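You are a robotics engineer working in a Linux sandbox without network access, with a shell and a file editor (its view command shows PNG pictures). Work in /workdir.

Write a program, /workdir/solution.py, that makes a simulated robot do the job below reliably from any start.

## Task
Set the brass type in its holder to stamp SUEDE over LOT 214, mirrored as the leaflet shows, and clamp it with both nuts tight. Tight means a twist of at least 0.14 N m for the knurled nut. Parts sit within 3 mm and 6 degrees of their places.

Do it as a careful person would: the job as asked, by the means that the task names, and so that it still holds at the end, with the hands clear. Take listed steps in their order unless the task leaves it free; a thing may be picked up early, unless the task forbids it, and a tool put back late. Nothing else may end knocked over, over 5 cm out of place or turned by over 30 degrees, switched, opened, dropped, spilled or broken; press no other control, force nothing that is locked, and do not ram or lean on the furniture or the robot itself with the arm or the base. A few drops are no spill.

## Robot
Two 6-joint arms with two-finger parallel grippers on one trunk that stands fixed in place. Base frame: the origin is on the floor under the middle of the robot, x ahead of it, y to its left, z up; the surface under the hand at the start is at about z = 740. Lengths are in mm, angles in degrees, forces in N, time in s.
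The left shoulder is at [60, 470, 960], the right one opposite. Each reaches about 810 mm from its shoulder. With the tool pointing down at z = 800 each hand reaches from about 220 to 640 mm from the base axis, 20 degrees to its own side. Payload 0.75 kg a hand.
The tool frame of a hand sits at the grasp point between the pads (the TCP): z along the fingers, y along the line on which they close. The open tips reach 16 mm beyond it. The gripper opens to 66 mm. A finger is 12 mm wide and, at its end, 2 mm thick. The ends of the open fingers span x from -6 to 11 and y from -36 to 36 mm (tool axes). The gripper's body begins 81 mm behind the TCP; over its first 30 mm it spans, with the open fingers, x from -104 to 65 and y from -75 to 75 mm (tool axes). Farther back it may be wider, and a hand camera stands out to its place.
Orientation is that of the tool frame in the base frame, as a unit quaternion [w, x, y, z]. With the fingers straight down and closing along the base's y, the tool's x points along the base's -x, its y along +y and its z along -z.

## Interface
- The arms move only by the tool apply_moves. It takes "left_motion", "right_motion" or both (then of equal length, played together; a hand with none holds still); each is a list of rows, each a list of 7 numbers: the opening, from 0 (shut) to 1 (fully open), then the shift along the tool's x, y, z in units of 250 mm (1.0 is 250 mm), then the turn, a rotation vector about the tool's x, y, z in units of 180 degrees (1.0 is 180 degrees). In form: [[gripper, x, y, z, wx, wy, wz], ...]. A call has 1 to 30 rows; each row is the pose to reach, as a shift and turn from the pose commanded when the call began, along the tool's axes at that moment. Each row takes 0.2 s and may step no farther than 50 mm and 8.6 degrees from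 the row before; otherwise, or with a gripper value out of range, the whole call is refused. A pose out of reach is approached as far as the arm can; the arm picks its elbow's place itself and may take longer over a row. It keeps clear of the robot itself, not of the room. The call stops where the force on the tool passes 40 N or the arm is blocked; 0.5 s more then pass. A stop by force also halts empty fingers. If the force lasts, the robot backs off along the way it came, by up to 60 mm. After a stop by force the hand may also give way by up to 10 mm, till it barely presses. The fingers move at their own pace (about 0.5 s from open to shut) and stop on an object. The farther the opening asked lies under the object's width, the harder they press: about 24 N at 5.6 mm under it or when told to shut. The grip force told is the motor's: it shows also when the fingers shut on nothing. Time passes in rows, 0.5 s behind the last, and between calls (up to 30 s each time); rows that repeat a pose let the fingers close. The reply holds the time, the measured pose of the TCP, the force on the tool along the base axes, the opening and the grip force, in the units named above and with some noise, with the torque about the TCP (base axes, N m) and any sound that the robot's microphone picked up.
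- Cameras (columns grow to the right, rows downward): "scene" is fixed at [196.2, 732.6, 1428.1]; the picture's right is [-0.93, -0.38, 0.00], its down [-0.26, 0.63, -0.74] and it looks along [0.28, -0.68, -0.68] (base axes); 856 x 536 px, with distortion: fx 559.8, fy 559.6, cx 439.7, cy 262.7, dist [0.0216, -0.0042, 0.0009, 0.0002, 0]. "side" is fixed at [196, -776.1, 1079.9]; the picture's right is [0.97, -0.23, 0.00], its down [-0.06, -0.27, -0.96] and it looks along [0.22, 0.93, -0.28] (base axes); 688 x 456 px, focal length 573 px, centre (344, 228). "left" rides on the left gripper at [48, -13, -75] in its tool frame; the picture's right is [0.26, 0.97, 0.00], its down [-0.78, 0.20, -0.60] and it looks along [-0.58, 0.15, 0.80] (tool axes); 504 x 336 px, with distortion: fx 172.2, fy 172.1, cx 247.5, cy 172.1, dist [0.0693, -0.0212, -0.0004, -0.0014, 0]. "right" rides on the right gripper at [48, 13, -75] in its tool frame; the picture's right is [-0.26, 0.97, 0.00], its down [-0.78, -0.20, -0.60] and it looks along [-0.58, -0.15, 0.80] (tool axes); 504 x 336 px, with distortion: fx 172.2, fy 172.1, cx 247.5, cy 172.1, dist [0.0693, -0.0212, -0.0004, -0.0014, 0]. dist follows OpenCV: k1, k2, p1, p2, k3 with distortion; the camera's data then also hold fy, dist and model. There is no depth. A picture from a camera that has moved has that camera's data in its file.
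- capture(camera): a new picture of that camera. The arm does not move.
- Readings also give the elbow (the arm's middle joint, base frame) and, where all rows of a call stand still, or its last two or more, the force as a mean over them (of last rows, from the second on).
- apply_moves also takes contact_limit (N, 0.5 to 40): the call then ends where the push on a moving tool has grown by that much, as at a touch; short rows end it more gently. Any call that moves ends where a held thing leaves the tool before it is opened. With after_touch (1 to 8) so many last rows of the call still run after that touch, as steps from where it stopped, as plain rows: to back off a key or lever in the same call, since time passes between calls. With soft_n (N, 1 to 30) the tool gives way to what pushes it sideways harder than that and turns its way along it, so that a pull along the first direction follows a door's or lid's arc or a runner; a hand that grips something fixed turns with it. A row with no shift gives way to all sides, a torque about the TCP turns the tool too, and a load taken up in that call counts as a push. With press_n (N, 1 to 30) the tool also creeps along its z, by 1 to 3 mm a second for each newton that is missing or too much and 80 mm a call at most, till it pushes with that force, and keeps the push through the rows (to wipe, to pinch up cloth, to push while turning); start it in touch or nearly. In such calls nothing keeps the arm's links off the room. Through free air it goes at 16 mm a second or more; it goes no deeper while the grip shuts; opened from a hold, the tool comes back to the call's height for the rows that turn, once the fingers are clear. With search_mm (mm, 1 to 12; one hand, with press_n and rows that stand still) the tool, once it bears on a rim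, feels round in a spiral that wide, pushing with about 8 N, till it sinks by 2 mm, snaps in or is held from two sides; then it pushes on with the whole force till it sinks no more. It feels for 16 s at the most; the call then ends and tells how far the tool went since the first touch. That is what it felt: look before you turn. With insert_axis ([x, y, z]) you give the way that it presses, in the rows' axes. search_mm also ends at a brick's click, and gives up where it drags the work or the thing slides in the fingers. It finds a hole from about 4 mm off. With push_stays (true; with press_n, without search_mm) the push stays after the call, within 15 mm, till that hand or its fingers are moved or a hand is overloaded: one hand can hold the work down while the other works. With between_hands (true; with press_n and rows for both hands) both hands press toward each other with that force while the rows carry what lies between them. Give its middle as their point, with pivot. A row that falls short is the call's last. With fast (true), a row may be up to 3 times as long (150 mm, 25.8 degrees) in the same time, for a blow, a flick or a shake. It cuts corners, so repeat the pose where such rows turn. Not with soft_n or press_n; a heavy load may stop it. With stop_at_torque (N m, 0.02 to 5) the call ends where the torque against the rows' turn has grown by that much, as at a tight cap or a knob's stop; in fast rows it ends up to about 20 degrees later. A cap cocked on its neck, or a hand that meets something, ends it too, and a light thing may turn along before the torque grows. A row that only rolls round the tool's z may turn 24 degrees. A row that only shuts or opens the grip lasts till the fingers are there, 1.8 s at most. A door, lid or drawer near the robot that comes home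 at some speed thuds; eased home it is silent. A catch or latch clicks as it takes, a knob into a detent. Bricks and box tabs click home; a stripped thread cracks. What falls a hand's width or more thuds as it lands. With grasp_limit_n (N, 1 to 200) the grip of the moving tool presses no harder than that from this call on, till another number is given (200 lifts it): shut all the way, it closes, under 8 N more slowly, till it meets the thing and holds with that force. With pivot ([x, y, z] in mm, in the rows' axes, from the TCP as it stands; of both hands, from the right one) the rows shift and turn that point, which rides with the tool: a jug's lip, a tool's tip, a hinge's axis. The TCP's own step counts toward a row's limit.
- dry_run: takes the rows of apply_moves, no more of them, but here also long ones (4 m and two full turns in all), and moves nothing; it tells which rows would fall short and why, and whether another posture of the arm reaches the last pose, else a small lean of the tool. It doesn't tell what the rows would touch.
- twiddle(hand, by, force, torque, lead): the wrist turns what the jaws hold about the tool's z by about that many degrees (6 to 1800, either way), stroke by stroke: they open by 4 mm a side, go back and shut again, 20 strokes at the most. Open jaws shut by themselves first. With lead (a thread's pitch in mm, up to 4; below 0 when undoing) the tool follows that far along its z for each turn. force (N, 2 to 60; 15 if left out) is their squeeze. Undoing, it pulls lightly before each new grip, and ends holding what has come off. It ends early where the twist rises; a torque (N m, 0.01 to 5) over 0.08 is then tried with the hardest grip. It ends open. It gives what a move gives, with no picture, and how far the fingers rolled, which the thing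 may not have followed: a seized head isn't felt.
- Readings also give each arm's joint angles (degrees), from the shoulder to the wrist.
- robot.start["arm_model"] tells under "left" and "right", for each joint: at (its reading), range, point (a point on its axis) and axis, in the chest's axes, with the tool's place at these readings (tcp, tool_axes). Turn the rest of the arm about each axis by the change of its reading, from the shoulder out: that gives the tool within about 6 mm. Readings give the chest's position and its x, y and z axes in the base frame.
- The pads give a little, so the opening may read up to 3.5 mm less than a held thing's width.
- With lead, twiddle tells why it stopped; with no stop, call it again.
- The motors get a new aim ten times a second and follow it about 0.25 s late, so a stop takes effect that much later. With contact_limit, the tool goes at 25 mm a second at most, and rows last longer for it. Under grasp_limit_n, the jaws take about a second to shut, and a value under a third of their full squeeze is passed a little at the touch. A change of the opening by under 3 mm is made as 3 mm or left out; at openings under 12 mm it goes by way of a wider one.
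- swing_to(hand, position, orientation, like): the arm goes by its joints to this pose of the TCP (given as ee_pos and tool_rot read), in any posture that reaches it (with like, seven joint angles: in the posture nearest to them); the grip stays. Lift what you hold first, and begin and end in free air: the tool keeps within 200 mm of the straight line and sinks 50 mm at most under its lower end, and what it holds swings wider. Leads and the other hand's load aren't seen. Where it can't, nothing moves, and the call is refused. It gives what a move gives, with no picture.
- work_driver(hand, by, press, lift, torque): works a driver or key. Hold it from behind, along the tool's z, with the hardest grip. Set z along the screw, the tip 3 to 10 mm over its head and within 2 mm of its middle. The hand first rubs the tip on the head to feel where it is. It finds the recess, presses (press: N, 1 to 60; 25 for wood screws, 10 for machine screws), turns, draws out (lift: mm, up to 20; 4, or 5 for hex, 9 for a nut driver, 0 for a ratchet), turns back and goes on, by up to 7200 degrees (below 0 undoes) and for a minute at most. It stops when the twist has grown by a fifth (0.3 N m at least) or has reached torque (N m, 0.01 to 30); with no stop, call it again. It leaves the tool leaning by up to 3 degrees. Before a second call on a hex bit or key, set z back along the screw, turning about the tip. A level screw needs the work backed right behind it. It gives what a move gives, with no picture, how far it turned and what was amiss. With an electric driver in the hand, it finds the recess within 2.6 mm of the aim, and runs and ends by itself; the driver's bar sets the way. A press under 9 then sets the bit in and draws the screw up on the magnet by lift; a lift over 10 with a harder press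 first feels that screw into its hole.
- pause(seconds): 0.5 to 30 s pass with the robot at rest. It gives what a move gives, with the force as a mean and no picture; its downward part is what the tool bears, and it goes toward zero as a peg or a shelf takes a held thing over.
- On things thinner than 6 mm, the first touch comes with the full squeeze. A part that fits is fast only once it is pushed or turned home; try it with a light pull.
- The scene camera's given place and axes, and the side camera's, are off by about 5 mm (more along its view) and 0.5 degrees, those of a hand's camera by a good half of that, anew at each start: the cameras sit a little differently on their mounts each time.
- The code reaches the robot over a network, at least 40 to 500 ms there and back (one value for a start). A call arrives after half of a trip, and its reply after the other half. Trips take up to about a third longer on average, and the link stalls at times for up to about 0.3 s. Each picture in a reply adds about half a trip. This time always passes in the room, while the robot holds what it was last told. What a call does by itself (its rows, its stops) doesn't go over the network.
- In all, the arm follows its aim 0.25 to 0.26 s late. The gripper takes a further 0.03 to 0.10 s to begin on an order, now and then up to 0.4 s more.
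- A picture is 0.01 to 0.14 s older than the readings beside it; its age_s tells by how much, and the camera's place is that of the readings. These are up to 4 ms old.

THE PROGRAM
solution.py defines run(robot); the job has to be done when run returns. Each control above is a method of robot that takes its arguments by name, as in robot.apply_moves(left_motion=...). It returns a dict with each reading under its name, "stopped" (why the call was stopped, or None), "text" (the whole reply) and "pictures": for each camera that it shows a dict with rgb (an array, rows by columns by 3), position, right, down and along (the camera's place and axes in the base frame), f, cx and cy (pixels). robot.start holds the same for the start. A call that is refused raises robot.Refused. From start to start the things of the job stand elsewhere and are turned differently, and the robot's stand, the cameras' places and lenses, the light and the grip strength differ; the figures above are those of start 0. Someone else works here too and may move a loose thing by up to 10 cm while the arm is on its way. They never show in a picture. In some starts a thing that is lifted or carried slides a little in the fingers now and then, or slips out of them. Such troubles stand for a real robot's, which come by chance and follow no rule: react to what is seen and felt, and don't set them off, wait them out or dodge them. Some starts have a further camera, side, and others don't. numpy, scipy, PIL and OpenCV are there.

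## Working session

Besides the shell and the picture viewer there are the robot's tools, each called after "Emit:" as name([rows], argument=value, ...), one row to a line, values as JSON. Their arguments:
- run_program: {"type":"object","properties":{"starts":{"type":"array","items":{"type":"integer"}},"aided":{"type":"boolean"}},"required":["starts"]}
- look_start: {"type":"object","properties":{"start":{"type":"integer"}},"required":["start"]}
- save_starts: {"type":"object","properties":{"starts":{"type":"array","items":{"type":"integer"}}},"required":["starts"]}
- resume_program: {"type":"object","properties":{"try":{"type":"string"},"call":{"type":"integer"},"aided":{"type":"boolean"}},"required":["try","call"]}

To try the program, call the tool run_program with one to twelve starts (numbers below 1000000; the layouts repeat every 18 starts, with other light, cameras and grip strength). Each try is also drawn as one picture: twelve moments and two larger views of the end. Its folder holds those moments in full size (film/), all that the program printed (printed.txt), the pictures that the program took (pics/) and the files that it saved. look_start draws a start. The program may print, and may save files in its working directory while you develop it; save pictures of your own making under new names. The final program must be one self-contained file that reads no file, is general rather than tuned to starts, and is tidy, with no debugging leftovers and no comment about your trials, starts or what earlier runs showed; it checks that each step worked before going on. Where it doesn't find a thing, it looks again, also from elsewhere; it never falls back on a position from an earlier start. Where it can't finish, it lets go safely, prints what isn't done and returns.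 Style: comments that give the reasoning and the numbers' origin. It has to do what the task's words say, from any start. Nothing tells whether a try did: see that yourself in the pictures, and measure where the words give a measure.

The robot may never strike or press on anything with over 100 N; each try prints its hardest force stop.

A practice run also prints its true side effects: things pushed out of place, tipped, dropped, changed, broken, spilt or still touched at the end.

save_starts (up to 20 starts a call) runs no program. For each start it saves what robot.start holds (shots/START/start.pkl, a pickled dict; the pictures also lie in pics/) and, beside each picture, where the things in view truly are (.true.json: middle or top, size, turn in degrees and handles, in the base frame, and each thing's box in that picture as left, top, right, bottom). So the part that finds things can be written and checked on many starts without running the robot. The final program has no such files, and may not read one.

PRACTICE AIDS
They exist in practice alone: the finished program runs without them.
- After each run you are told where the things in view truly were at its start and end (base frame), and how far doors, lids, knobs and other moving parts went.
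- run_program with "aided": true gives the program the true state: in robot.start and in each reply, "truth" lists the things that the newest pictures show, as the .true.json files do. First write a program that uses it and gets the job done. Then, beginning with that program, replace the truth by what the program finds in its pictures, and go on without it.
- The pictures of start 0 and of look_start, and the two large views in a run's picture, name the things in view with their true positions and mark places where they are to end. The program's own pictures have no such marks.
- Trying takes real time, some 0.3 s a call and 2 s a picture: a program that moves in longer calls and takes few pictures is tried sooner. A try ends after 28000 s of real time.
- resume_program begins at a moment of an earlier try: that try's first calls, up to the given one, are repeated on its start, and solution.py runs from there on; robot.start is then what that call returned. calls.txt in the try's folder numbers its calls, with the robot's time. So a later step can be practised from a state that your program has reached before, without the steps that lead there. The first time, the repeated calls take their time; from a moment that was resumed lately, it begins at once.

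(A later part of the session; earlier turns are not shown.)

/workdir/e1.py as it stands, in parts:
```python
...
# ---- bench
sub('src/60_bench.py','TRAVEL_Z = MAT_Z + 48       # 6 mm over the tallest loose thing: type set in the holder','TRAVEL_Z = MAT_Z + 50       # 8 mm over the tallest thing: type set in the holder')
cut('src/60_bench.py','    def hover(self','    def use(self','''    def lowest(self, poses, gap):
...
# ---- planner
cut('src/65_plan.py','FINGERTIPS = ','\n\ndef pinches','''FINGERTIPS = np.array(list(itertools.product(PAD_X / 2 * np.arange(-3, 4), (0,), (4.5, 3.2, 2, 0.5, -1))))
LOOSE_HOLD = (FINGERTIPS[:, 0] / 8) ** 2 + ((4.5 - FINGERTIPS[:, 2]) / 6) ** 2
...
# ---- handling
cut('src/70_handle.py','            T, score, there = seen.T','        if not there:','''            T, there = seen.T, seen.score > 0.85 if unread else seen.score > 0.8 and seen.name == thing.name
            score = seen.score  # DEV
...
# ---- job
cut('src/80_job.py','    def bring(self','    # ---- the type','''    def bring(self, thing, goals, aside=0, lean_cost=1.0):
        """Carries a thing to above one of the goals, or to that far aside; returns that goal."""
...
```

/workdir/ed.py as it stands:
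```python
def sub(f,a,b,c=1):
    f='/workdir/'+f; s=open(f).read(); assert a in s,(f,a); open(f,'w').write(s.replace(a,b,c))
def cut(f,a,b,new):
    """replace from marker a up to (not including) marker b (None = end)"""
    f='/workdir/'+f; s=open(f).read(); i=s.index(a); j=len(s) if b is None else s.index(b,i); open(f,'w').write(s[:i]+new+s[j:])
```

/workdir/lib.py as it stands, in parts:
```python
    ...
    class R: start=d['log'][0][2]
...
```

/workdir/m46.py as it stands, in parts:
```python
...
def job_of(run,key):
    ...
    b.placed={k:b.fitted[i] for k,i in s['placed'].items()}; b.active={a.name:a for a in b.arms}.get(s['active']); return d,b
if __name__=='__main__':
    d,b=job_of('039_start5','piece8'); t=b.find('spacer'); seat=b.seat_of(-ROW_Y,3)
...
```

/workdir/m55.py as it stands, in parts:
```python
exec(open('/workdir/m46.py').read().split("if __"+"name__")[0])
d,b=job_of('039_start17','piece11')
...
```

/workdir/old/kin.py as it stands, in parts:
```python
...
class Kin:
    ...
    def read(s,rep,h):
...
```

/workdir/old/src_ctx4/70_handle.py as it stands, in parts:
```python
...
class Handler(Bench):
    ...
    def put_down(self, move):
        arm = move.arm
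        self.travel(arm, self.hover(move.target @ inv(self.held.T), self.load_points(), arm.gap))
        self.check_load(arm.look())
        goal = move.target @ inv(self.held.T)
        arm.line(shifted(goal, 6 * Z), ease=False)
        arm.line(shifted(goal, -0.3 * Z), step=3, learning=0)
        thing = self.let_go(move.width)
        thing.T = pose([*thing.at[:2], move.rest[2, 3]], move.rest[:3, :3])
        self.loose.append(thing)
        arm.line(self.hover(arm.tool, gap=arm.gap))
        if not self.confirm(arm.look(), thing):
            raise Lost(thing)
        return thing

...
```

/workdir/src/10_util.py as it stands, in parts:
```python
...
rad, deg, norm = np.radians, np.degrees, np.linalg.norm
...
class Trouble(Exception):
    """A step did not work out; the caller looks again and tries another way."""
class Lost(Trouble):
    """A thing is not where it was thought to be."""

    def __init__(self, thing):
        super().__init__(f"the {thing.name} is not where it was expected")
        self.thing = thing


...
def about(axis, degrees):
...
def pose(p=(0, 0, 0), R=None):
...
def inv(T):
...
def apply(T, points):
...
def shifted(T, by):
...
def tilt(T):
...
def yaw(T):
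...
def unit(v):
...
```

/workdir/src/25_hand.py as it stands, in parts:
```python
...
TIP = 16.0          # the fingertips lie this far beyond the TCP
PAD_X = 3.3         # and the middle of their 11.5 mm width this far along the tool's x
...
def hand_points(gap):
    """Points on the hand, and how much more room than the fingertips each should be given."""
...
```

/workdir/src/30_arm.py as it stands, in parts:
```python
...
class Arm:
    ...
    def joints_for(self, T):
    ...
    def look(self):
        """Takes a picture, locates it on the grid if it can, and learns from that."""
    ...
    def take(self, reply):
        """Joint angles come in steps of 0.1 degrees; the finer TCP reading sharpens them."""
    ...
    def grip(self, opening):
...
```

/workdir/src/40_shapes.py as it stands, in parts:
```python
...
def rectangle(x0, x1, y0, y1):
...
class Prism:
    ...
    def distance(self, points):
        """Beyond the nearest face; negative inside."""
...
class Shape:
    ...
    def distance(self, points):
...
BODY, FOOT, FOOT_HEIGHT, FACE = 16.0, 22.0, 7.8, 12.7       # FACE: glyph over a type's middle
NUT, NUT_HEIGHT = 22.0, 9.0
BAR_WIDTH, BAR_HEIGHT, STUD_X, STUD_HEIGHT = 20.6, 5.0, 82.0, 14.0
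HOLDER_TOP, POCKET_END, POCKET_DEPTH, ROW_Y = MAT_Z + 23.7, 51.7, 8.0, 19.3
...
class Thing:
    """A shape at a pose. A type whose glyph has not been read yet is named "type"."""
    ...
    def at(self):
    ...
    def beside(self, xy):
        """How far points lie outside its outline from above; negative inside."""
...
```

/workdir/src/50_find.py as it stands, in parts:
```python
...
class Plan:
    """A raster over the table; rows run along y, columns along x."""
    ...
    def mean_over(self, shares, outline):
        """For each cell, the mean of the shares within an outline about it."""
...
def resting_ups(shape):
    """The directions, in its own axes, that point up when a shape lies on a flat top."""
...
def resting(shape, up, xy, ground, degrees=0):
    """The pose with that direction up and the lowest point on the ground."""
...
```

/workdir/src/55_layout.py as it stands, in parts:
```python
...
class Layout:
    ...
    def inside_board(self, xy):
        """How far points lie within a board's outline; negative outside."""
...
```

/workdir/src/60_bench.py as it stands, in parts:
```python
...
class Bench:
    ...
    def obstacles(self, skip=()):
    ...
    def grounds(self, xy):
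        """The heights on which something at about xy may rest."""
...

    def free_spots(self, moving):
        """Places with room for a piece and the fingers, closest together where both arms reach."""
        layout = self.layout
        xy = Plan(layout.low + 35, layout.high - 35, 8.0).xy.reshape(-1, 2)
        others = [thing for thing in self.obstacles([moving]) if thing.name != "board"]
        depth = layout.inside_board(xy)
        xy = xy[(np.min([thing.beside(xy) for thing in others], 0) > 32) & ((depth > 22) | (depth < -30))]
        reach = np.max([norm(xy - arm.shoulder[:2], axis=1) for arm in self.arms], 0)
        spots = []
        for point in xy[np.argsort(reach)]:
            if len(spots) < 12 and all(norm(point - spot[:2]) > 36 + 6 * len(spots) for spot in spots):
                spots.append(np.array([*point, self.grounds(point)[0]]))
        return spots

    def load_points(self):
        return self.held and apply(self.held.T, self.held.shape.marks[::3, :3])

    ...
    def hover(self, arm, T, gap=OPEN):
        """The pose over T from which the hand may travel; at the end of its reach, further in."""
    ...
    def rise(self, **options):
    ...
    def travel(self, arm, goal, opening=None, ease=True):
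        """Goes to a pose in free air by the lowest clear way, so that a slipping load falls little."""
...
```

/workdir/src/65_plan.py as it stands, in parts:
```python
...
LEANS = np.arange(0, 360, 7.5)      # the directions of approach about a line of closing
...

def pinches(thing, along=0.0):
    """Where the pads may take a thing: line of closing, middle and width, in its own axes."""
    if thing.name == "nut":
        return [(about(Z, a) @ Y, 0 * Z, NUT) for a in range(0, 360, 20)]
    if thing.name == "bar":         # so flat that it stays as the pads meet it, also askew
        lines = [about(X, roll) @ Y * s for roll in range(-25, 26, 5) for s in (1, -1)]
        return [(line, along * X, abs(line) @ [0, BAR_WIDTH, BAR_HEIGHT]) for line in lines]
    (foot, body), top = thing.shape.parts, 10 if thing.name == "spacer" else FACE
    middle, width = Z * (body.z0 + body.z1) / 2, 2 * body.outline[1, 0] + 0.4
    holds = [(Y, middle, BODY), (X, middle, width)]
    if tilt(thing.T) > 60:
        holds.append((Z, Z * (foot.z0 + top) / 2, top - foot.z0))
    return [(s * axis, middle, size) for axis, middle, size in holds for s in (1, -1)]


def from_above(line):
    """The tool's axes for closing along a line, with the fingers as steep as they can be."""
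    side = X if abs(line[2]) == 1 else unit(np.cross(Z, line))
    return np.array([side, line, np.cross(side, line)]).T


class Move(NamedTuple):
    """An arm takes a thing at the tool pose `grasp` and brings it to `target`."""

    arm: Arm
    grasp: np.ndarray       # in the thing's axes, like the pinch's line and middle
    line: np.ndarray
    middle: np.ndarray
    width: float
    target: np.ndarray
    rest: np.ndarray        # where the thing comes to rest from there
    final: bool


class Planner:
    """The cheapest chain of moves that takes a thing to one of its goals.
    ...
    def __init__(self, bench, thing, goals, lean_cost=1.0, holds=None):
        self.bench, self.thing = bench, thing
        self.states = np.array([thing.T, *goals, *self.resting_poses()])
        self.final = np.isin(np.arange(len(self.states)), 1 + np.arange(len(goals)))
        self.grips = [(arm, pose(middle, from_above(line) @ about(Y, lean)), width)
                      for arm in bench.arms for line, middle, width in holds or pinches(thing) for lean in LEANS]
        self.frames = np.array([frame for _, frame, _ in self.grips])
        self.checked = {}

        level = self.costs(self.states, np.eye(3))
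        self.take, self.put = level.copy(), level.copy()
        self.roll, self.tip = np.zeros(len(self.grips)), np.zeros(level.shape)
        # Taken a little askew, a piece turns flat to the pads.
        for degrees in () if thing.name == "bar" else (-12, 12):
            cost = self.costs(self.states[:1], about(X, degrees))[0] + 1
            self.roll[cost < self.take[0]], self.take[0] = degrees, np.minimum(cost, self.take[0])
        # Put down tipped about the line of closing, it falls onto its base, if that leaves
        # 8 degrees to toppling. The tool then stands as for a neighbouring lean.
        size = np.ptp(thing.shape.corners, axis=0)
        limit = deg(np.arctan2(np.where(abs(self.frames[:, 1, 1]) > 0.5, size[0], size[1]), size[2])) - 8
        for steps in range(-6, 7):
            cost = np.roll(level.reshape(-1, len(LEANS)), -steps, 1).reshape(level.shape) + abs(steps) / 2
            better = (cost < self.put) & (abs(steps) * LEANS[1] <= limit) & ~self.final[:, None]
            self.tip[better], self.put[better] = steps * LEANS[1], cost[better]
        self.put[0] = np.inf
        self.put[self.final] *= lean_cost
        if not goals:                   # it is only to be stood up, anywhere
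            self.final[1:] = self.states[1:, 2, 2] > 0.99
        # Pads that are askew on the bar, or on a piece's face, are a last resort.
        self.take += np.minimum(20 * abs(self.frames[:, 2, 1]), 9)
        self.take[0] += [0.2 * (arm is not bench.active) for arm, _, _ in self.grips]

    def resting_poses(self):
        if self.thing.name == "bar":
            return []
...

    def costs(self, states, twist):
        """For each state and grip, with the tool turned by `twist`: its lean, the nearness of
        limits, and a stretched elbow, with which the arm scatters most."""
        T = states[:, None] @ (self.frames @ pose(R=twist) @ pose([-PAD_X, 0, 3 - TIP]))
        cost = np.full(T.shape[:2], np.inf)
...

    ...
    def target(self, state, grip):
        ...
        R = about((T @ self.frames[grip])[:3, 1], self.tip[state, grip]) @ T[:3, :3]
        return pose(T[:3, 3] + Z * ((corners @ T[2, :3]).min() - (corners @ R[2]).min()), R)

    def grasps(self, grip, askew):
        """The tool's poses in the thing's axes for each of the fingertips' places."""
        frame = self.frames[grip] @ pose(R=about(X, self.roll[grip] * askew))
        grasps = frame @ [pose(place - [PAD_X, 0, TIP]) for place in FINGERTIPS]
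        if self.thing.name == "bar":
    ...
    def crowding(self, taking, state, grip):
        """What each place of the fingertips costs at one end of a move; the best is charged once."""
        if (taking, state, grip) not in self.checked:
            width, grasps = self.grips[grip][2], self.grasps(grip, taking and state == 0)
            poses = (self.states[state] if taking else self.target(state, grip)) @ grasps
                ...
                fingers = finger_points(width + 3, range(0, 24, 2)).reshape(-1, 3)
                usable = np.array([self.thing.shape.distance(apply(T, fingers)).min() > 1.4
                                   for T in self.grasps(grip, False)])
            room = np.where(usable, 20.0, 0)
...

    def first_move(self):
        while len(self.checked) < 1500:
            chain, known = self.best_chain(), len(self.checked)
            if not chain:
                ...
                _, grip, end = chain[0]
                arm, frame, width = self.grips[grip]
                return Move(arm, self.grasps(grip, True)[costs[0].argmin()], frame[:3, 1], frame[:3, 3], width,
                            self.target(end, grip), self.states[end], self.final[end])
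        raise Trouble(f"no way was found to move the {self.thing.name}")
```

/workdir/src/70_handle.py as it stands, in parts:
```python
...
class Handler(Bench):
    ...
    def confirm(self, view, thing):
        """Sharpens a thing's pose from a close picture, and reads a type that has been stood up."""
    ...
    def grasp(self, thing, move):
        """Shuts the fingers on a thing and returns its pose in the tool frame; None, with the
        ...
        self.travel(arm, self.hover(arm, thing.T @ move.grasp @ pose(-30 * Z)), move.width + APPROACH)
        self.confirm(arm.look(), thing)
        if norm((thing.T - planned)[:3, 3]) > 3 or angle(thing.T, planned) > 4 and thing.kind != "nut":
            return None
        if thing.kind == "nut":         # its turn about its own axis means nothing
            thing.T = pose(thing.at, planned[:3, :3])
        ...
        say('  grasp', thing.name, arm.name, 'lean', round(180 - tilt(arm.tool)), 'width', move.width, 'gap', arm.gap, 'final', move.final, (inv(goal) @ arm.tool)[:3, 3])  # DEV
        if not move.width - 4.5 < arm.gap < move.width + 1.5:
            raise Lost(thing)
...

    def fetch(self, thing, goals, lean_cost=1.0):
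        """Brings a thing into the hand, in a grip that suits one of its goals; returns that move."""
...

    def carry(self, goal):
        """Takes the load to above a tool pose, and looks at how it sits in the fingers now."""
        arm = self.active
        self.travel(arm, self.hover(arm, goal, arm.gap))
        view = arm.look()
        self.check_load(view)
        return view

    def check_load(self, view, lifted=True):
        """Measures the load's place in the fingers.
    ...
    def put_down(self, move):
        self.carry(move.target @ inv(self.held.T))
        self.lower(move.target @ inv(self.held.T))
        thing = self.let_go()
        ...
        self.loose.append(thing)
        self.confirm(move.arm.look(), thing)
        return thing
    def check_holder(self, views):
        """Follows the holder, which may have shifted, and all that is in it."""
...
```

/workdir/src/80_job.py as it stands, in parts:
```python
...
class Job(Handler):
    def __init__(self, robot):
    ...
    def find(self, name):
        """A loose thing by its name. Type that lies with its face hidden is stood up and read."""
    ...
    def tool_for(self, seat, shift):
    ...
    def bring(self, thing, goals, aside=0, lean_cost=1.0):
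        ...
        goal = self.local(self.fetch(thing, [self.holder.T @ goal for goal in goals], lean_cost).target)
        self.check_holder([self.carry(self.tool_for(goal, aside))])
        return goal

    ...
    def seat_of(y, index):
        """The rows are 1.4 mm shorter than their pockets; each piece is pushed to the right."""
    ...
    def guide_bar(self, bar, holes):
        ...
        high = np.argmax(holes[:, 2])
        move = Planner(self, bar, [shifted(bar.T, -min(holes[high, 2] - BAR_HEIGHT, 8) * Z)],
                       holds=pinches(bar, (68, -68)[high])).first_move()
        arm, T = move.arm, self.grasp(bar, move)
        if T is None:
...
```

Emit:
run_program(starts=[17,5,1,3], aided=true)

```text
start 17: the program ran to its end; ended at 1146 s after 543 calls; force stops 0; side effects: none; picture: runs/042_start17/film.png
truly, at the start (base frame, mm): type holder middle [501.0, 83.0, 759.0], turned 92.0 degrees; brass type middle [421.0, -212.0, 753.0], turned -98.0 degrees; brass type middle [623.0, 258.0, 756.0], turned -142.0 degrees; brass type middle [444.0, -150.0, 753.0], turned -114.0 degrees; brass type middle [422.0, 343.0, 753.0], turned 55.0 degrees; brass type middle [530.0, 373.0, 763.0], turned 89.0 degrees; brass type middle [581.0, -44.0, 753.0], turned 170.0 degrees; brass type middle [388.0, 58.0, 753.0], turned 156.0 degrees; brass type middle [416.0, -73.0, 753.0], turned -92.0 degrees; spacer block middle [567.0, 433.0, 760.0], turned -104.0 degrees; brass type middle [579.0, 94.0, 753.0], turned -14.0 degrees; brass type middle [485.0, -56.0, 753.0], turned 88.0 degrees; brass type middle [594.0, -283.0, 763.0], turned 156.0 degrees; clamp bar middle [657.0, 73.0, 758.0], turned -93.0 degrees; knurled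 nut middle [712.0, 344.0, 744.0], turned -157.0 degrees; knurled nut middle [402.0, -154.0, 744.0], turned 98.0 degrees
truly, at the end (base frame, mm): type holder middle [501.0, 83.0, 759.0], turned 92.0 degrees; brass type middle [477.0, 124.0, 769.0], turned 92.0 degrees; brass type middle [478.0, 104.0, 769.0], turned 92.0 degrees; brass type middle [480.0, 41.0, 769.0], turned 92.0 degrees; brass type middle [479.0, 62.0, 769.0], turned 92.0 degrees; brass type middle [478.0, 83.0, 769.0], turned 92.0 degrees; brass type middle [516.0, 128.0, 769.0], turned 92.0 degrees; brass type middle [516.0, 111.0, 769.0], turned 92.0 degrees; brass type middle [517.0, 94.0, 769.0], turned 92.0 degrees; spacer block middle [517.0, 82.0, 766.0], turned 92.0 degrees; brass type middle [518.0, 69.0, 769.0], turned 92.0 degrees; brass type middle [518.0, 56.0, 769.0], turned 92.0 degrees; brass type middle [519.0, 41.0, 769.0], turned 92.0 degrees; clamp bar middle [657.0, 73.0, 758.0], turned -93.0 degrees; knurled nut middle [712.0, 344.0, 744.0], turned -157.0 degrees; knurled nut middle [402.0, -154.0, 744.0], turned 98.0 degrees
Not done: laying on the bar, tightening the first nut, tightening the second nut (no way was found to move the bar).

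start 5: the program ran to its end; ended at 1909 s after 939 calls; force stops 3, the hardest at 40 N; side effects: none; picture: runs/042_start5/film.png
truly, at the start (base frame, mm): type holder middle [490.0, 15.0, 759.0], turned -89.0 degrees; brass type middle [356.0, -193.0, 753.0], turned 36.0 degrees; brass type middle [382.0, 117.0, 753.0], turned -136.0 degrees; brass type middle [487.0, -373.0, 750.0], turned 158.0 degrees; brass type middle [646.0, 319.0, 753.0], turned 124.0 degrees; brass type middle [335.0, 186.0, 753.0], turned 106.0 degrees; brass type middle [442.0, -176.0, 763.0], turned 153.0 degrees; brass type middle [452.0, 196.0, 763.0], turned -104.0 degrees; brass type middle [363.0, 71.0, 753.0], turned -174.0 degrees; spacer block middle [439.0, 357.0, 760.0], turned -102.0 degrees; brass type middle [361.0, 321.0, 753.0], turned -54.0 degrees; brass type middle [605.0, -229.0, 753.0], turned 36.0 degrees; brass type middle [417.0, -35.0, 753.0], turned 153.0 degrees; clamp bar middle [591.0, 34.0, 758.0], turned -84.0 degrees; knurled nut middle [603.0, 242.0, 744.0], turned 145.0 degrees; knurled nut middle [580.0, -165.0, 744.0], turned 101.0 degrees
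truly, at the end (base frame, mm): type holder middle [489.0, 14.0, 759.0], turned -90.0 degrees; brass type middle [511.0, -28.0, 769.0], turned -90.0 degrees; brass type middle [511.0, -7.0, 769.0], turned -90.0 degrees; brass type middle [511.0, 55.0, 769.0], turned -90.0 degrees; brass type middle [511.0, 34.0, 769.0], turned -90.0 degrees; brass type middle [511.0, 13.0, 769.0], turned -90.0 degrees; brass type middle [472.0, -30.0, 769.0], turned -90.0 degrees; brass type middle [472.0, -14.0, 769.0], turned 90.0 degrees; brass type middle [472.0, 3.0, 769.0], turned -90.0 degrees; spacer block middle [472.0, 16.0, 766.0], turned 90.0 degrees; brass type middle [472.0, 28.0, 769.0], turned -90.0 degrees; brass type middle [472.0, 42.0, 769.0], turned 90.0 degrees; brass type middle [472.0, 57.0, 769.0], turned -90.0 degrees; clamp bar middle [492.0, 15.0, 767.0], turned -90.0 degrees; knurled nut middle [492.0, -68.0, 774.0], turned -53.0 degrees; knurled nut middle [492.0, 96.0, 774.0], turned -110.0 degrees

start 1: the program ran to its end; ended at 2034 s after 931 calls; force stops 0; side effects: none; picture: runs/042_start1/film.png
truly, at the start (base frame, mm): type holder middle [413.0, 146.0, 759.0], turned 159.0 degrees; brass type middle [568.0, -106.0, 753.0], turned -123.0 degrees; brass type middle [350.0, 294.0, 753.0], turned -82.0 degrees; brass type middle [375.0, -48.0, 753.0], turned 168.0 degrees; brass type middle [445.0, 261.0, 753.0], turned 60.0 degrees; brass type middle [467.0, -14.0, 763.0], turned 96.0 degrees; brass type middle [418.0, -17.0, 763.0], turned 76.0 degrees; brass type middle [662.0, 388.0, 753.0], turned -100.0 degrees; brass type middle [549.0, 19.0, 748.0], turned 2.0 degrees; spacer block middle [581.0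, 354.0, 750.0], turned -103.0 degrees; brass type middle [417.0, 539.0, 748.0], turned 150.0 degrees; brass type middle [568.0, -32.0, 753.0], turned -7.0 degrees; brass type middle [553.0, 307.0, 753.0], turned -31.0 degrees; clamp bar middle [576.0, 160.0, 758.0], turned -84.0 degrees; knurled nut middle [367.0, 413.0, 744.0], turned -78.0 degrees; knurled nut middle [351.0, -139.0, 744.0], turned 171.0 degrees
truly, at the end (base frame, mm): type holder middle [413.0, 146.0, 759.0], turned 159.0 degrees; brass type middle [366.0, 140.0, 769.0], turned 159.0 degrees; brass type middle [385.0, 132.0, 769.0], turned 159.0 degrees; brass type middle [443.0, 110.0, 769.0], turned 159.0 degrees; brass type middle [424.0, 118.0, 769.0], turned 159.0 degrees; brass type middle [405.0, 125.0, 769.0], turned 159.0 degrees; brass type middle [378.0, 177.0, 769.0], turned 159.0 degrees; brass type middle [393.0, 171.0, 769.0], turned 159.0 degrees; brass type middle [409.0, 165.0, 769.0], turned 159.0 degrees; spacer block middle [421.0, 161.0, 766.0], turned 159.0 degrees; brass type middle [432.0, 156.0, 769.0], turned 159.0 degrees; brass type middle [445.0, 151.0, 769.0], turned -21.0 degrees; brass type middle [459.0, 146.0, 769.0], turned 159.0 degrees; clamp bar middle [412.0, 143.0, 767.0], turned 159.0 degrees; knurled nut middle [489.0, 114.0, 774.0], turned 108.0 degrees; knurled nut middle [336.0, 172.0, 774.0], turned -56.0 degrees

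start 3: the program ran to its end; ended at 378 s after 158 calls; force stops 0; side effects: none; picture: runs/042_start3/film.png
truly, at the start (base frame, mm): type holder middle [487.0, 6.0, 759.0], turned -83.0 degrees; brass type middle [538.0, -233.0, 763.0], turned 113.0 degrees; brass type middle [349.0, 345.0, 753.0], turned -76.0 degrees; brass type middle [335.0, -152.0, 753.0], turned 3.0 degrees; brass type middle [695.0, 227.0, 753.0], turned -82.0 degrees; brass type middle [673.0, 280.0, 753.0], turned -70.0 degrees; brass type middle [346.0, -218.0, 753.0], turned -136.0 degrees; brass type middle [362.0, 210.0, 753.0], turned -173.0 degrees; brass type middle [391.0, 51.0, 753.0], turned -100.0 degrees; spacer block middle [581.0, 303.0, 750.0], turned 161.0 degrees; brass type middle [365.0, -52.0, 753.0], turned -79.0 degrees; brass type middle [373.0, -136.0, 753.0], turned -99.0 degrees; brass type middle [404.0, 123.0, 753.0], turned -90.0 degrees; clamp bar middle [599.0, 59.0, 758.0], turned -98.0 degrees; knurled nut middle [455.0, 320.0, 754.0], turned -2.0 degrees; knurled nut middle [362.0, -269.0, 744.0], turned 53.0 degrees
truly, at the end (base frame, mm): type holder middle [487.0, 6.0, 759.0], turned -83.0 degrees; brass type middle [515.0, -32.0, 769.0], turned -83.0 degrees; brass type middle [512.0, -12.0, 769.0], turned -82.0 degrees; brass type middle [509.0, 12.0, 769.0], turned -83.0 degrees; brass type middle [695.0, 227.0, 753.0], turned -82.0 degrees; brass type middle [673.0, 280.0, 753.0], turned -70.0 degrees; brass type middle [346.0, -218.0, 753.0], turned -136.0 degrees; brass type middle [362.0, 210.0, 753.0], turned -173.0 degrees; brass type middle [391.0, 51.0, 753.0], turned -100.0 degrees; spacer block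 middle [581.0, 303.0, 750.0], turned 161.0 degrees; brass type middle [365.0, -52.0, 753.0], turned -79.0 degrees; brass type middle [373.0, -136.0, 753.0], turned -99.0 degrees; brass type middle [404.0, 123.0, 753.0], turned -90.0 degrees; clamp bar middle [599.0, 59.0, 758.0], turned -98.0 degrees; knurled nut middle [455.0, 320.0, 754.0], turned -2.0 degrees; knurled nut middle [362.0, -269.0, 744.0], turned 53.0 degrees
Not done: setting the type, laying on the bar, tightening the first nut, tightening the second nut (no way was found to move the D).
```

```bash
cd /workdir; python3 summ.py 042 | cut -c1-190
```

```text
== 042_start1 [931 2034s] 
    S | [113 290s] TROUBLE the left arm was stopped: stopped in row 8 (left hand): the held thing left the tool; the commanded pose is now the measured one
    S | [146 367s] TROUBLE the type is not where it was expected
    L | [272 646s] TROUBLE the left arm was stopped: stopped in row 7 (left hand): the held thing left the tool; the commanded pose is now the measured one
    L | [306 728s] TROUBLE the type is not where it was expected
    L | [340 804s] TROUBLE the type does not sit well in the fingers
   [466 1099s] load spacer [ 0. -0.23 1.65] [-0.03 -0.09 -0. ] 0.56 gap 14.8 true[-0.44 -0.45 0.38] yaw 0 tilt 0/1
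   [589 1377s]   bar [ 82.58  -1.09   2.07 -81.41   0.39   3.25] 0.54 true[-0.56  0.64 -0.55] yaw -0 tilt 1/0
   sts [0.13 0.09 0.13 0.13 0.12 0.07 0.14 0.15 0.17 0.21 0.27 0.23] 19.2
   wists [0.09 0.07 0.07 0.06 0.1 0.16 0.16 0.15 0.2 0.18 0.25 0.29] 19.2
   min scores: load 0.15 holder 0.47 nut 0.45 | spots 42 grasps 26 overs 21 strokes 14
== 042_start3 [158 378s] Not done: setting the type, laying on the bar, tightening the first nut, tightening the second nut (no way was found to move the D).
   [85 222s] load S [ 0.02 -0.25 3.5 ] [ 0.04 -0.19 -0.07] 0.76 gap 14.8 true[ 0.13 -0.53 -1.92] yaw 1 tilt 0/0
    D | [141 348s] TROUBLE no way was found to move the D
    D | [143 352s] TROUBLE no way was found to move the D
    D | [145 354s] TROUBLE no way was found to move the D
    D | [147 358s] TROUBLE no way was found to move the D
    D | [149 361s] TROUBLE no way was found to move the D
    D | [151 364s] TROUBLE no way was found to move the D
    D | [153 368s] TROUBLE no way was found to move the D
    D | [155 371s] TROUBLE no way was found to move the D
   min scores: load 0.73 holder 0.67 nut - | spots 32 grasps 3 overs 5 strokes 0
== 042_start5 [939 1909s] 
    E | [152 346s] TROUBLE the left arm was stopped: stopped in row 1 (left hand): the force on the tool passed its limit at 40 N (the readings are from after the stop); the comm
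    E | [294 637s]   force stop
    E | [295 639s] TROUBLE the left arm does not get to its place
    E | [328 706s]   force stop
    E | [329 708s] TROUBLE the left arm does not get to its place
    2 | [470 999s] TROUBLE the left arm was stopped: stopped in row 6 (left hand): the held thing left the tool; the commanded pose is now the measured one
   [561 1186s] load 4 [0. 0.1 3.85] [-0. -0.1 -0.02] 0.49 gap 15.2 true[ 0.2 0.31 -0.29] yaw -0 tilt 0/2
   [604 1286s]   bar [ 81.89  -0.56   3.12 -82.1   -1.26   3.86] 0.46 true[-0.3   0.96  0.07] yaw -0 tilt 2/0
   twists [0. 0.08 0.07 0.02 0.07 0.04 0.15 0.03 0.2 0.25 0.24 0.31] 19.2
   [834 1704s] load nut [0. 0.26 1.63] [-0.01 -0.02 -0. ] 0.4 gap 19.2 true[ 0.26 0.44 -1.91] yaw 66 tilt 0/0
   tightening the se | [915 1867s] TROUBLE the left arm was stopped: stopped in row 5 (left hand): the torque grew by the amount asked; the commanded pose is now the measured one
   [933 1899s] twists [0. 0. 0. 0.1 0.13 0.05 0.08 0.3 0.26 0.37] 19.2
   min scores: load 0.38 holder 0.45 nut 0.33 | spots 43 grasps 27 overs 33 strokes 16
== 042_start17 [543 1146s] Not done: laying on the bar, tightening the first nut, tightening the second nut (no way was found to move the bar).
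    L | [260 557s] TROUBLE the L is not where it was expected
   laying on the bar | [498 1070s] TROUBLE no way was found to move the bar
   [504 1080s]   bar [  67.22 -166.03   -5.2   -96.2  -152.4    -6.4 ] 0.54 true[1.1  0.3  0.15] yaw 0 tilt 2/0
   laying on the bar | [504 1080s] TROUBLE no way was found to move the bar
   [510 1089s]   bar [  67.22 -166.22   -5.51  -96.2  -152.53   -6.61] 0.6 true[ 1.26  0.3  -0.1 ] yaw -0 tilt 2/
   laying on the bar | [510 1089s] TROUBLE no way was found to move the bar
   [516 1099s]   bar [  67.31 -166.61   -6.27  -96.07 -152.32   -6.73] 0.49 true[ 1.35  0.41 -0.54] yaw -0 tilt 2
   laying on the bar | [516 1099s] TROUBLE no way was found to move the bar
   [522 1108s]   bar [  67.06 -166.64   -6.28  -96.31 -152.31   -6.45] 0.51 true[ 1.37  0.17 -0.41] yaw -0 tilt 2
   laying on the bar | [522 1108s] TROUBLE no way was found to move the bar
   [528 1116s]   bar [  67.19 -166.68   -6.21  -96.2  -152.54   -7.  ] 0.54 true[ 1.5   0.3  -0.65] yaw -0 tilt 3
   laying on the bar | [528 1116s] TROUBLE no way was found to move the bar
   [534 1129s]   bar [  67.32 -166.78   -6.25  -96.04 -152.28   -6.61] 0.51 true[ 1.42  0.44 -0.47] yaw -0 tilt 2
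   laying on the bar | [534 1129s] TROUBLE no way was found to move the bar
   [540 1138s]   bar [  67.1  -166.58   -6.23  -96.28 -152.42   -6.59] 0.6 true[ 1.39  0.2  -0.45] yaw -0 tilt 2/
   laying on the bar | [540 1138s] TROUBLE no way was found to move the bar
   min scores: load 0.42 holder 0.53 nut - | spots 34 grasps 18 overs 17 strokes 0
```

```bash
cd /workdir && cat > m56.py <<'EOF'
exec(open('/workdir/m46.py').read().split("if __"+"name__")[0])
def report(b,t,goals,**k):
    P=Planner(b,t,goals,**k); print(t.name,t.at,yaw(t.T),'leaflet',b.layout.front[:3,3],yaw(b.layout.front),'local',apply(inv(b.layout.front),t.at))
    for g in np.flatnonzero(np.isfinite(P.take[0])):
        arm,fr,w=P.grips[g]; T=t.T@fr; c=P.take[0,g]; cr=P.crowding(True,0,g)
        G=t.T@P.grasps(g,True)[10]; pts=apply(G,hand_points(w+12)[0]); worst=min(((o.distance(pts)-hand_points(w+12)[1]).min().round(1),o.name,int((o.distance(pts)-hand_points(w+12)[1]).argmin())) for o in b.obstacles([t]))
        print(' ',arm.name,round(w,1),'dir',T[:3,2].round(2),'x',T[:3,0].round(1),round(c,1),cr.min().round(1),'put',P.put[P.final,g].min().round(1),deg(arm.joints_for(G)).round(),worst)
    return P
if __name__=='__main__':
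    d,b=job_of('042_start3','piece3'); t=b.find('D'); report(b,t,[b.holder.T@shifted(b.seat_of(ROW_Y,3),-5*X)])
    print([(o.name,o.at.round()) for o in b.loose if norm(o.at-t.at)<90])
    d,b=job_of('042_start17','laying on the bar'); t=b.find('bar'); print(tilt(t.T)); report(b,t,[b.holder.T@pose([0,0,32],about(Z,h)) for h in (0,180)])
EOF
python3 m56.py | cut -c1-200 | head -70
```

```text
D [677.04 207.15 753.01] -81.9147068748397 leaflet [630.11 -45.52 740.  ] 0.0 local [ 46.93 252.67  13.01]
  left 22.0 dir [ 0.38  0.06 -0.92] x [0.9 0.1 0.4] 3.4 inf put 1.1 [-22.  66.  40.   3.  49. 150.] (np.float64(-20.3), 'leaflet', 349)
  left 22.0 dir [ 0.5   0.08 -0.87] x [0.9 0.1 0.5] 2.8 inf put 1.1 [-23.  61.  53.  10.  35. 145.] (np.float64(-9.4), 'leaflet', 344)
  left 22.0 dir [ 0.6   0.09 -0.79] x [0.8 0.1 0.6] 2.7 inf put 1.6 [-28.  63.  51.  37.  40. 120.] (np.float64(-16.0), 'leaflet', 127)
  left 22.0 dir [ 0.79  0.12 -0.61] x [-0.6 -0.1 -0.8] 5.2 inf put 3.2 [-30.  61.  62.  74.  31. -96.] (np.float64(-10.6), 'leaflet', 241)
  left 22.0 dir [ 0.7   0.1  -0.71] x [-0.7 -0.1 -0.7] 3.1 inf put 2.3 [-29.  62.  56.  52.  34. -75.] (np.float64(-16.0), 'leaflet', 260)
  left 22.0 dir [ 0.6   0.09 -0.79] x [-0.8 -0.1 -0.6] 2.6 inf put 1.6 [-28.  65.  47.  35.  42. -58.] (np.float64(-26.5), 'leaflet', 260)
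  left 22.0 dir [ 0.5   0.08 -0.87] x [-0.9 -0.1 -0.5] 2.9 inf put 1.2 [-23.  63.  49.   9.  37. -34.] (np.float64(-24.5), 'leaflet', 260)
[('D', array([677., 207., 753.])), ('E', array([655., 259., 753.]))]
0.06279206586040471
bar [638.91  53.78 758.28] 86.83356152460792 leaflet [684.78  51.81 740.  ] 0.0 local [-45.87   1.98  18.28]
```

```bash
cd /workdir && python3 - <<'EOF'
from ed import *
f='src/65_plan.py'
cut(f,'def pinches(thing','def from_above','''def pinches(thing, along=0.0):
    """Where the pads may take a thing: line of closing, middle (in its own axes), width, cost."""
    if thing.name == "nut":
        return [(about(Z, a) @ Y, 0 * Z, NUT, 0) for a in range(0, 360, 20)]
    if thing.name == "bar":         # so flat that it stays as the pads meet it, also askew
        lines = [about(X, roll) @ Y * s for roll in range(-25, 26, 5) for s in (1, -1)]
        return [(line, along * X, abs(line) @ [0, BAR_WIDTH, BAR_HEIGHT], 20 * abs(line[2])) for line in lines]
    (foot, body), top = thing.shape.parts, 10 if thing.name == "spacer" else FACE
    middle, width = Z * (body.z0 + body.z1) / 2, 2 * body.outline[1, 0] + 0.4
    holds = [(Y, middle, BODY, 0), (X, middle, width, 0)]
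    if tilt(thing.T) > 60:          # a pad on the face is a last resort
        holds.append((Z, Z * (foot.z0 + top) / 2, top - foot.z0, 9))
    return [(s * line, *rest) for line, *rest in holds for s in (1, -1)]


def rough_pinches(thing):
    """Askew or off the middle: good enough to bring a thing nearer, but not to fit it."""
    if thing.name == "bar":
        return pinches(thing, 35) + pinches(thing, -35)
    up, corners, holds = thing.T[2, :3], thing.shape.parts[-1].corners, []
    spins = (0,) if thing.name == "nut" else (-28, -14, 0, 14, 28)
    for (line, middle, width, cost), spin, roll in itertools.product(pinches(thing), spins, (-24, -12, 0, 12, 24)):
        skew = about(up, spin) @ about(unit(np.cross(up, line)), roll) @ line
        holds.append((skew, middle, width + np.ptp(corners @ skew) - np.ptp(corners @ line),
                      cost + (spin / 20) ** 2 + (roll / 12) ** 2))
    return holds


''')
cut(f,'''        self.states = np.array([thing.T''','''        # Put down tipped''','''        self.states = np.array([thing.T, *goals, *([] if holds else self.resting_poses())])
        self.final = np.isin(np.arange(len(self.states)), 1 + np.arange(len(goals)))
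        self.grips = [(arm, pose(middle, from_above(line) @ about(Y, lean)), width, cost)
                      for arm in bench.arms for line, middle, width, cost in holds or pinches(thing)
                      for lean in LEANS]
        self.frames = np.array([grip[1] for grip in self.grips])
        self.checked = {}

        level = self.costs()
        self.take = level + [cost + 0.2 * (arm is not bench.active) for arm, _, _, cost in self.grips]
        self.put, self.tip = level.copy(), np.zeros(level.shape)
''')
cut(f,'''        # Pads that are askew on the bar''','''    def resting_poses''','\n')
sub(f,'''    def costs(self, states, twist):
        """For each state and grip, with the tool turned by `twist`: its lean, the nearness of
        limits, and a stretched elbow, with which the arm scatters most."""
        T = states[:, None] @ (self.frames @ pose(R=twist) @ pose([-PAD_X, 0, 3 - TIP]))''','''    def costs(self):
        """For each state and grip: the tool's lean, the nearness of limits, and a stretched
        elbow, with which the arm scatters most."""
        T = self.states[:, None] @ (self.frames @ pose([-PAD_X, 0, 3 - TIP]))''')
sub(f,'''    def grasps(self, grip, askew):''','''    def grasps(self, grip):''')
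sub(f,'''        frame = self.frames[grip] @ pose(R=about(X, self.roll[grip] * askew))
''','''        frame = self.frames[grip]
''')
sub(f,'self.grasps(grip, taking and state == 0)','self.grasps(grip)')
sub(f,'''                usable = np.array([self.thing.shape.distance(apply(T, fingers)).min() > 1.4
                                   for T in self.grasps(grip, False)])''','''                usable = np.array([self.thing.shape.distance(apply(T, fingers)).min() > 1.4 for T in grasps])''')
sub(f,'arm, frame, width = self.grips[grip]','arm, frame, width, _ = self.grips[grip]')
sub(f,'self.grasps(grip, True)','self.grasps(grip)')
sub(f,'''        raise Trouble(f"no way was found to move the {self.thing.name}")
''','''        return None
''')
EOF
sed -n '/^class Planner/,/def best_chain/p' src/65_plan.py
```

```text
class Planner:
    """The cheapest chain of moves that takes a thing to one of its goals.

    Far places can be reached only with a leaning hand, and a piece that lies on its side must
    be stood up, so a thing may have to be put down on a free spot and taken anew. The states
    are its present pose, the goals and a set of such resting poses; a grip joins two states if
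    it is within reach at both. Clearances are checked only along the best chain.
    """

    def __init__(self, bench, thing, goals, lean_cost=1.0, holds=None):
        self.bench, self.thing = bench, thing
        self.states = np.array([thing.T, *goals, *([] if holds else self.resting_poses())])
        self.final = np.isin(np.arange(len(self.states)), 1 + np.arange(len(goals)))
        self.grips = [(arm, pose(middle, from_above(line) @ about(Y, lean)), width, cost)
                      for arm in bench.arms for line, middle, width, cost in holds or pinches(thing)
                      for lean in LEANS]
        self.frames = np.array([grip[1] for grip in self.grips])
        self.checked = {}

        level = self.costs()
        self.take = level + [cost + 0.2 * (arm is not bench.active) for arm, _, _, cost in self.grips]
        self.put, self.tip = level.copy(), np.zeros(level.shape)
        # Put down tipped about the line of closing, it falls onto its base, if that leaves
        # 8 degrees to toppling. The tool then stands as for a neighbouring lean.
        size = np.ptp(thing.shape.corners, axis=0)
        limit = deg(np.arctan2(np.where(abs(self.frames[:, 1, 1]) > 0.5, size[0], size[1]), size[2])) - 8
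        for steps in range(-6, 7):
            cost = np.roll(level.reshape(-1, len(LEANS)), -steps, 1).reshape(level.shape) + abs(steps) / 2
            better = (cost < self.put) & (abs(steps) * LEANS[1] <= limit) & ~self.final[:, None]
            self.tip[better], self.put[better] = steps * LEANS[1], cost[better]
        self.put[0] = np.inf
        self.put[self.final] *= lean_cost
        if not goals:                   # it is only to be stood up, anywhere
            self.final[1:] = self.states[1:, 2, 2] > 0.99

    def resting_poses(self):
        if self.thing.name == "bar":
            return []
        shape = self.thing.shape
        if self.thing.name == "nut":
            ups, yaws = [Z, -Z], range(0, 360, 20)
        else:
            _, end, side, _ = resting_ups(shape)
            ups = [Z, end, -end, side, side * [1, -1, 1]] if tilt(self.thing.T) > 20 else [Z]
            yaws = range(0, 360, 30)
        return [resting(shape, up, spot[:2], spot[2], degrees)
                for spot in self.bench.free_spots(self.thing) for up in ups for degrees in yaws]

    def costs(self):
        """For each state and grip: the tool's lean, the nearness of limits, and a stretched
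        elbow, with which the arm scatters most."""
        T = self.states[:, None] @ (self.frames @ pose([-PAD_X, 0, 3 - TIP]))
        cost = np.full(T.shape[:2], np.inf)
        for arm in self.bench.arms:
            steep = (T[..., 2, 2] < -np.cos(rad(53))) & [grip[0] is arm for grip in self.grips]
            low = T[steep]
            slack = arm.slack(np.array([low, pose(45 * Z) @ low, low @ pose(-45 * Z)])).min(0)
            palm = (low[:, 2, :3] @ PALM_CORNERS.T).min(1) + low[:, 2, 3] - MAT_Z
            lean = deg(np.arccos(-low[:, 2, 2].clip(-1, 1)))
            stretch = ramp(deg(arm.joints_for(low)[:, 2]), 60, 29)
            cost[steep] = np.where((slack > 0) & (palm > 7), (lean / 30) ** 2 + ramp(slack, 10, 0)
                                   + 2 * ramp(palm, 25, 7) + 1.5 * stretch ** 2, np.inf)
        return cost

    def best_chain(self):
```

```bash
cd /workdir && python3 - <<'EOF'
from ed import *
f='src/65_plan.py'
cut(f,'''    def __init__(self, bench, thing, goals''','''        self.frames = np.array''','''    def __init__(self, bench, thing, holds, goals, rests=(), lean_cost=1.0):
        self.bench, self.thing = bench, thing
        self.states = np.array([thing.T, *goals, *rests])
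        self.final = np.isin(np.arange(len(self.states)), 1 + np.arange(len(goals)))
        self.grips = [(arm, pose(middle, from_above(line) @ about(Y, lean)), width, cost)
                      for arm in bench.arms for line, middle, width, cost in holds for lean in LEANS]
''')
sub(f,'''        for steps in range(-6, 7):
''','''        for steps in () if thing.name == "bar" else range(-6, 7):
''')
cut(f,'''    def resting_poses(self''','''    def costs(self''','')
sub(f,'''        return pose(T[:3, 3] + Z * ((corners @ T[2, :3]).min() - (corners @ R[2]).min()), R)
''','''        lift = (corners @ T[2, :3]).min() - (corners @ R[2]).min()
        if self.thing.name == "bar":    # held askew, it has one finger under it
            lift += BAR_WIDTH * abs(self.frames[grip][2, 1])
        return pose(T[:3, 3] + lift * Z, R)
''')
sub(f,'''    def first_move(self):
''','''    def first_move(self):
        """None if there is no way."""
''')
f='src/60_bench.py'
cut(f,'''    def free_spots(self''','''    def load_points''','''    def resting_poses(self, thing, ups):
        """Poses with room for a thing and the fingers, closest together where both arms reach."""
        plan = Plan(self.layout.low + 35, self.layout.high - 35, 8.0)
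        free = np.min([other.beside(plan.xy) for other in self.obstacles([thing]) if other.name != "board"], 0) > 32
        depth = self.layout.inside_board(plan.xy)
        reach = np.max([norm(plan.xy - arm.shoulder[:2], axis=-1) for arm in self.arms], 0)
        half, poses = 72 if thing.name == "bar" else 1, []
        for degrees in range(0, 360, 20 if thing.name == "nut" else 30):
            outline = rectangle(-half, half, -1, 1) @ about(Z, degrees)[:2, :2].T
            fits = np.any([plan.mean_over(np.float32(free & level), outline) > 0.99
                           for level in (depth < -30, depth > 22)], 0)
            xy = plan.xy[fits][np.argsort(reach[fits])]
            for spacing in range(50, 122, 6):
                if len(xy):
                    poses += [resting(thing.shape, up, xy[0], self.grounds(xy[0])[0], degrees) for up in ups]
                    xy = xy[norm(xy - xy[0], axis=1) > spacing]
        return poses

''')
f='src/70_handle.py'
cut(f,'''    def fetch(self''','''    def carry(self''','''    def plan(self, thing, goals, lean_cost=1.0):
        """The next move toward one of the goals; with none, toward standing anywhere."""
        ups = [Z, -Z] if thing.name == "nut" else [Z]
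        if thing.name not in ("nut", "bar") and tilt(thing.T) > 20:
            side = resting_ups(thing.shape)[2]
            ups += [X, -X, side, side * [1, -1, 1]]
        move = Planner(self, thing, pinches(thing), goals, self.resting_poses(thing, ups), lean_cost).first_move()
        if move:
            return move
        up = max([*ups, -Z], key=lambda up: up @ thing.T[2, :3])
        move = Planner(self, thing, rough_pinches(thing), self.resting_poses(thing, [up])).first_move()
        if move:
            return move._replace(final=False, rough=True)
        raise Lost(thing, "cannot be taken where it lies")

    def fetch(self, thing, goals, lean_cost=1.0):
        """Brings a thing into the hand, in a grip that suits one of its goals; returns that move."""
        for _ in range(8):
            move = self.plan(thing, goals, lean_cost)
            T = self.grasp(thing, move)
            if T is not None:
                self.loose.remove(thing)
                self.held, self.origin = Thing(thing.name, T, thing.shape), move.arm.tool
                if not move.rough:
                    self.check_load(move.arm.look(), lifted=False)
                self.rise()
                if move.final:
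                    return move
                thing = self.put_down(move)
        raise Trouble(f"the {thing.name} does not come to lie well")

''')
sub(f,'''        self.carry(move.target @ inv(self.held.T))
        self.lower''','''        arm = move.arm
        self.travel(arm, self.hover(arm, move.target @ inv(self.held.T), arm.gap))
        if not move.rough or self.held.name == "bar":       # a piece may have turned in the pads
            self.check_load(arm.look())
        self.lower''')
sub(f,'''self.confirm(move.arm.look(), thing)''','''self.confirm(arm.look(), thing)''')
cut(f,'''    def carry(self''','''    def check_load''','')
sub(f,'''        if not move.width - 4.5 < arm.gap''','''        if not move.width - (14 if move.rough else 4.5) < arm.gap''')
sub('src/65_plan.py','''    final: bool
''','''    final: bool
    rough: bool = False
''')
sub('src/10_util.py','''    def __init__(self, thing):
        super().__init__(f"the {thing.name} is not where it was expected")''','''    def __init__(self, thing, why="is not where it was expected"):
        super().__init__(f"the {thing.name} {why}")''')
f='src/80_job.py'
sub(f,'''        self.check_holder([self.carry(self.tool_for(goal, aside))])
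''','''        arm = self.active
        self.travel(arm, self.hover(arm, self.tool_for(goal, aside), arm.gap))
        view = arm.look()
        self.check_load(view)
        self.check_holder([view])
''')
cut(f,'''        move = Planner(self, bar''','''        arm, T = move.arm''','''        lower = shifted(bar.T, -min(holes[high, 2] - BAR_HEIGHT, 8) * Z)
        move = Planner(self, bar, pinches(bar, (68, -68)[high]), [lower]).first_move()
        if not move:
            raise Lost(bar, "cannot be taken by its end")
''')
EOF
cat > m56.py <<'EOF'
exec(open('/workdir/m46.py').read().split("if __"+"name__")[0])
def show(b,t,goals):
    t0=time.time(); m=b.plan(t,goals); G=t.T@m.grasp
    print(t.name,t.at,m.arm.name,'rough',m.rough,'final',m.final,'w',round(m.width,1),'line',m.line,m.middle,'dir',G[:3,2],deg(m.arm.joints_for(G)).round(),'->',m.target[:3,3],round(yaw(m.target)),round(time.time()-t0,1),'s')
    return m
if __name__=='__main__':
    d,b=job_of('042_start3','piece3'); t=b.find('D'); goals=[b.holder.T@shifted(b.seat_of(ROW_Y,3),-5*X)]
    m=show(b,t,goals); t.T=m.rest; show(b,t,goals)
    t=[o for o in b.loose if o.name=='E'][0]; show(b,t,goals)
    d,b=job_of('042_start17','laying on the bar'); t=b.find('bar'); goals=[b.holder.T@pose([0,0,32],about(Z,h)) for h in (0,180)]
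    m=show(b,t,goals); t.T=m.rest; show(b,t,goals)
    d,b=job_of('042_start5','laying on the bar'); t=b.find('bar'); goals=[b.holder.T@pose([0,0,32],about(Z,h)) for h in (0,180)]
    m=show(b,t,goals)
EOF
python3 m56.py
```

```text
D [677.04 207.15 753.01] left rough True final False w 23.6 line [ 0.24 -0.95 -0.21] [0.  0.  2.7] dir [ 0.35 -0.39 -0.85] [ -17.   65.   44.  -20.   46. -115.] -> [424.11 164.48 763.  ] 0 4.1 s
D [424.11 164.48 763.  ] left rough False final True w 16.0 line [ 0. -1.  0.] [0.  0.  2.7] dir [ 0.38  0.   -0.92] [-45.  33. 105.  35.  30. 107.] -> [488.11  14.29 768.42] -82 0.2 s
E [655.18 259.47 752.88] left rough False final False w 19.0 line [-1.  0.  0.] [0.  0.  2.7] dir [ 0.67  0.24 -0.71] [-28.  56.  68.  62.  38. -93.] -> [432.11 212.48 765.35] 0 0.9 s
bar [638.91  53.78 758.28] left rough True final False w 20.8 line [ 0.    0.91 -0.42] [35.  0.  0.] dir [ 0.34 -0.52 -0.78] [-26.  68.  40. -28.  42. -88.] -> [618.78 263.81 751.21] 90 0.8 s
bar [618.78 263.81 742.5 ] left rough False final True w 20.6 line [0. 1. 0.] [0. 0. 0.] dir [-0.   -0.38 -0.92] [-11.  67.  39. -23.  72. -93.] -> [479.48  63.22 795.4 ] 92 0.3 s
bar [572.82  14.28 758.29] left rough False final True w 21.2 line [ 0.    0.98 -0.17] [0. 0. 0.] dir [ 0.2  -0.48 -0.85] [ -37.   68.   37.  -16.   48. -121.] -> [475.19  -4.95 799.16] 91 0.5 s
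```

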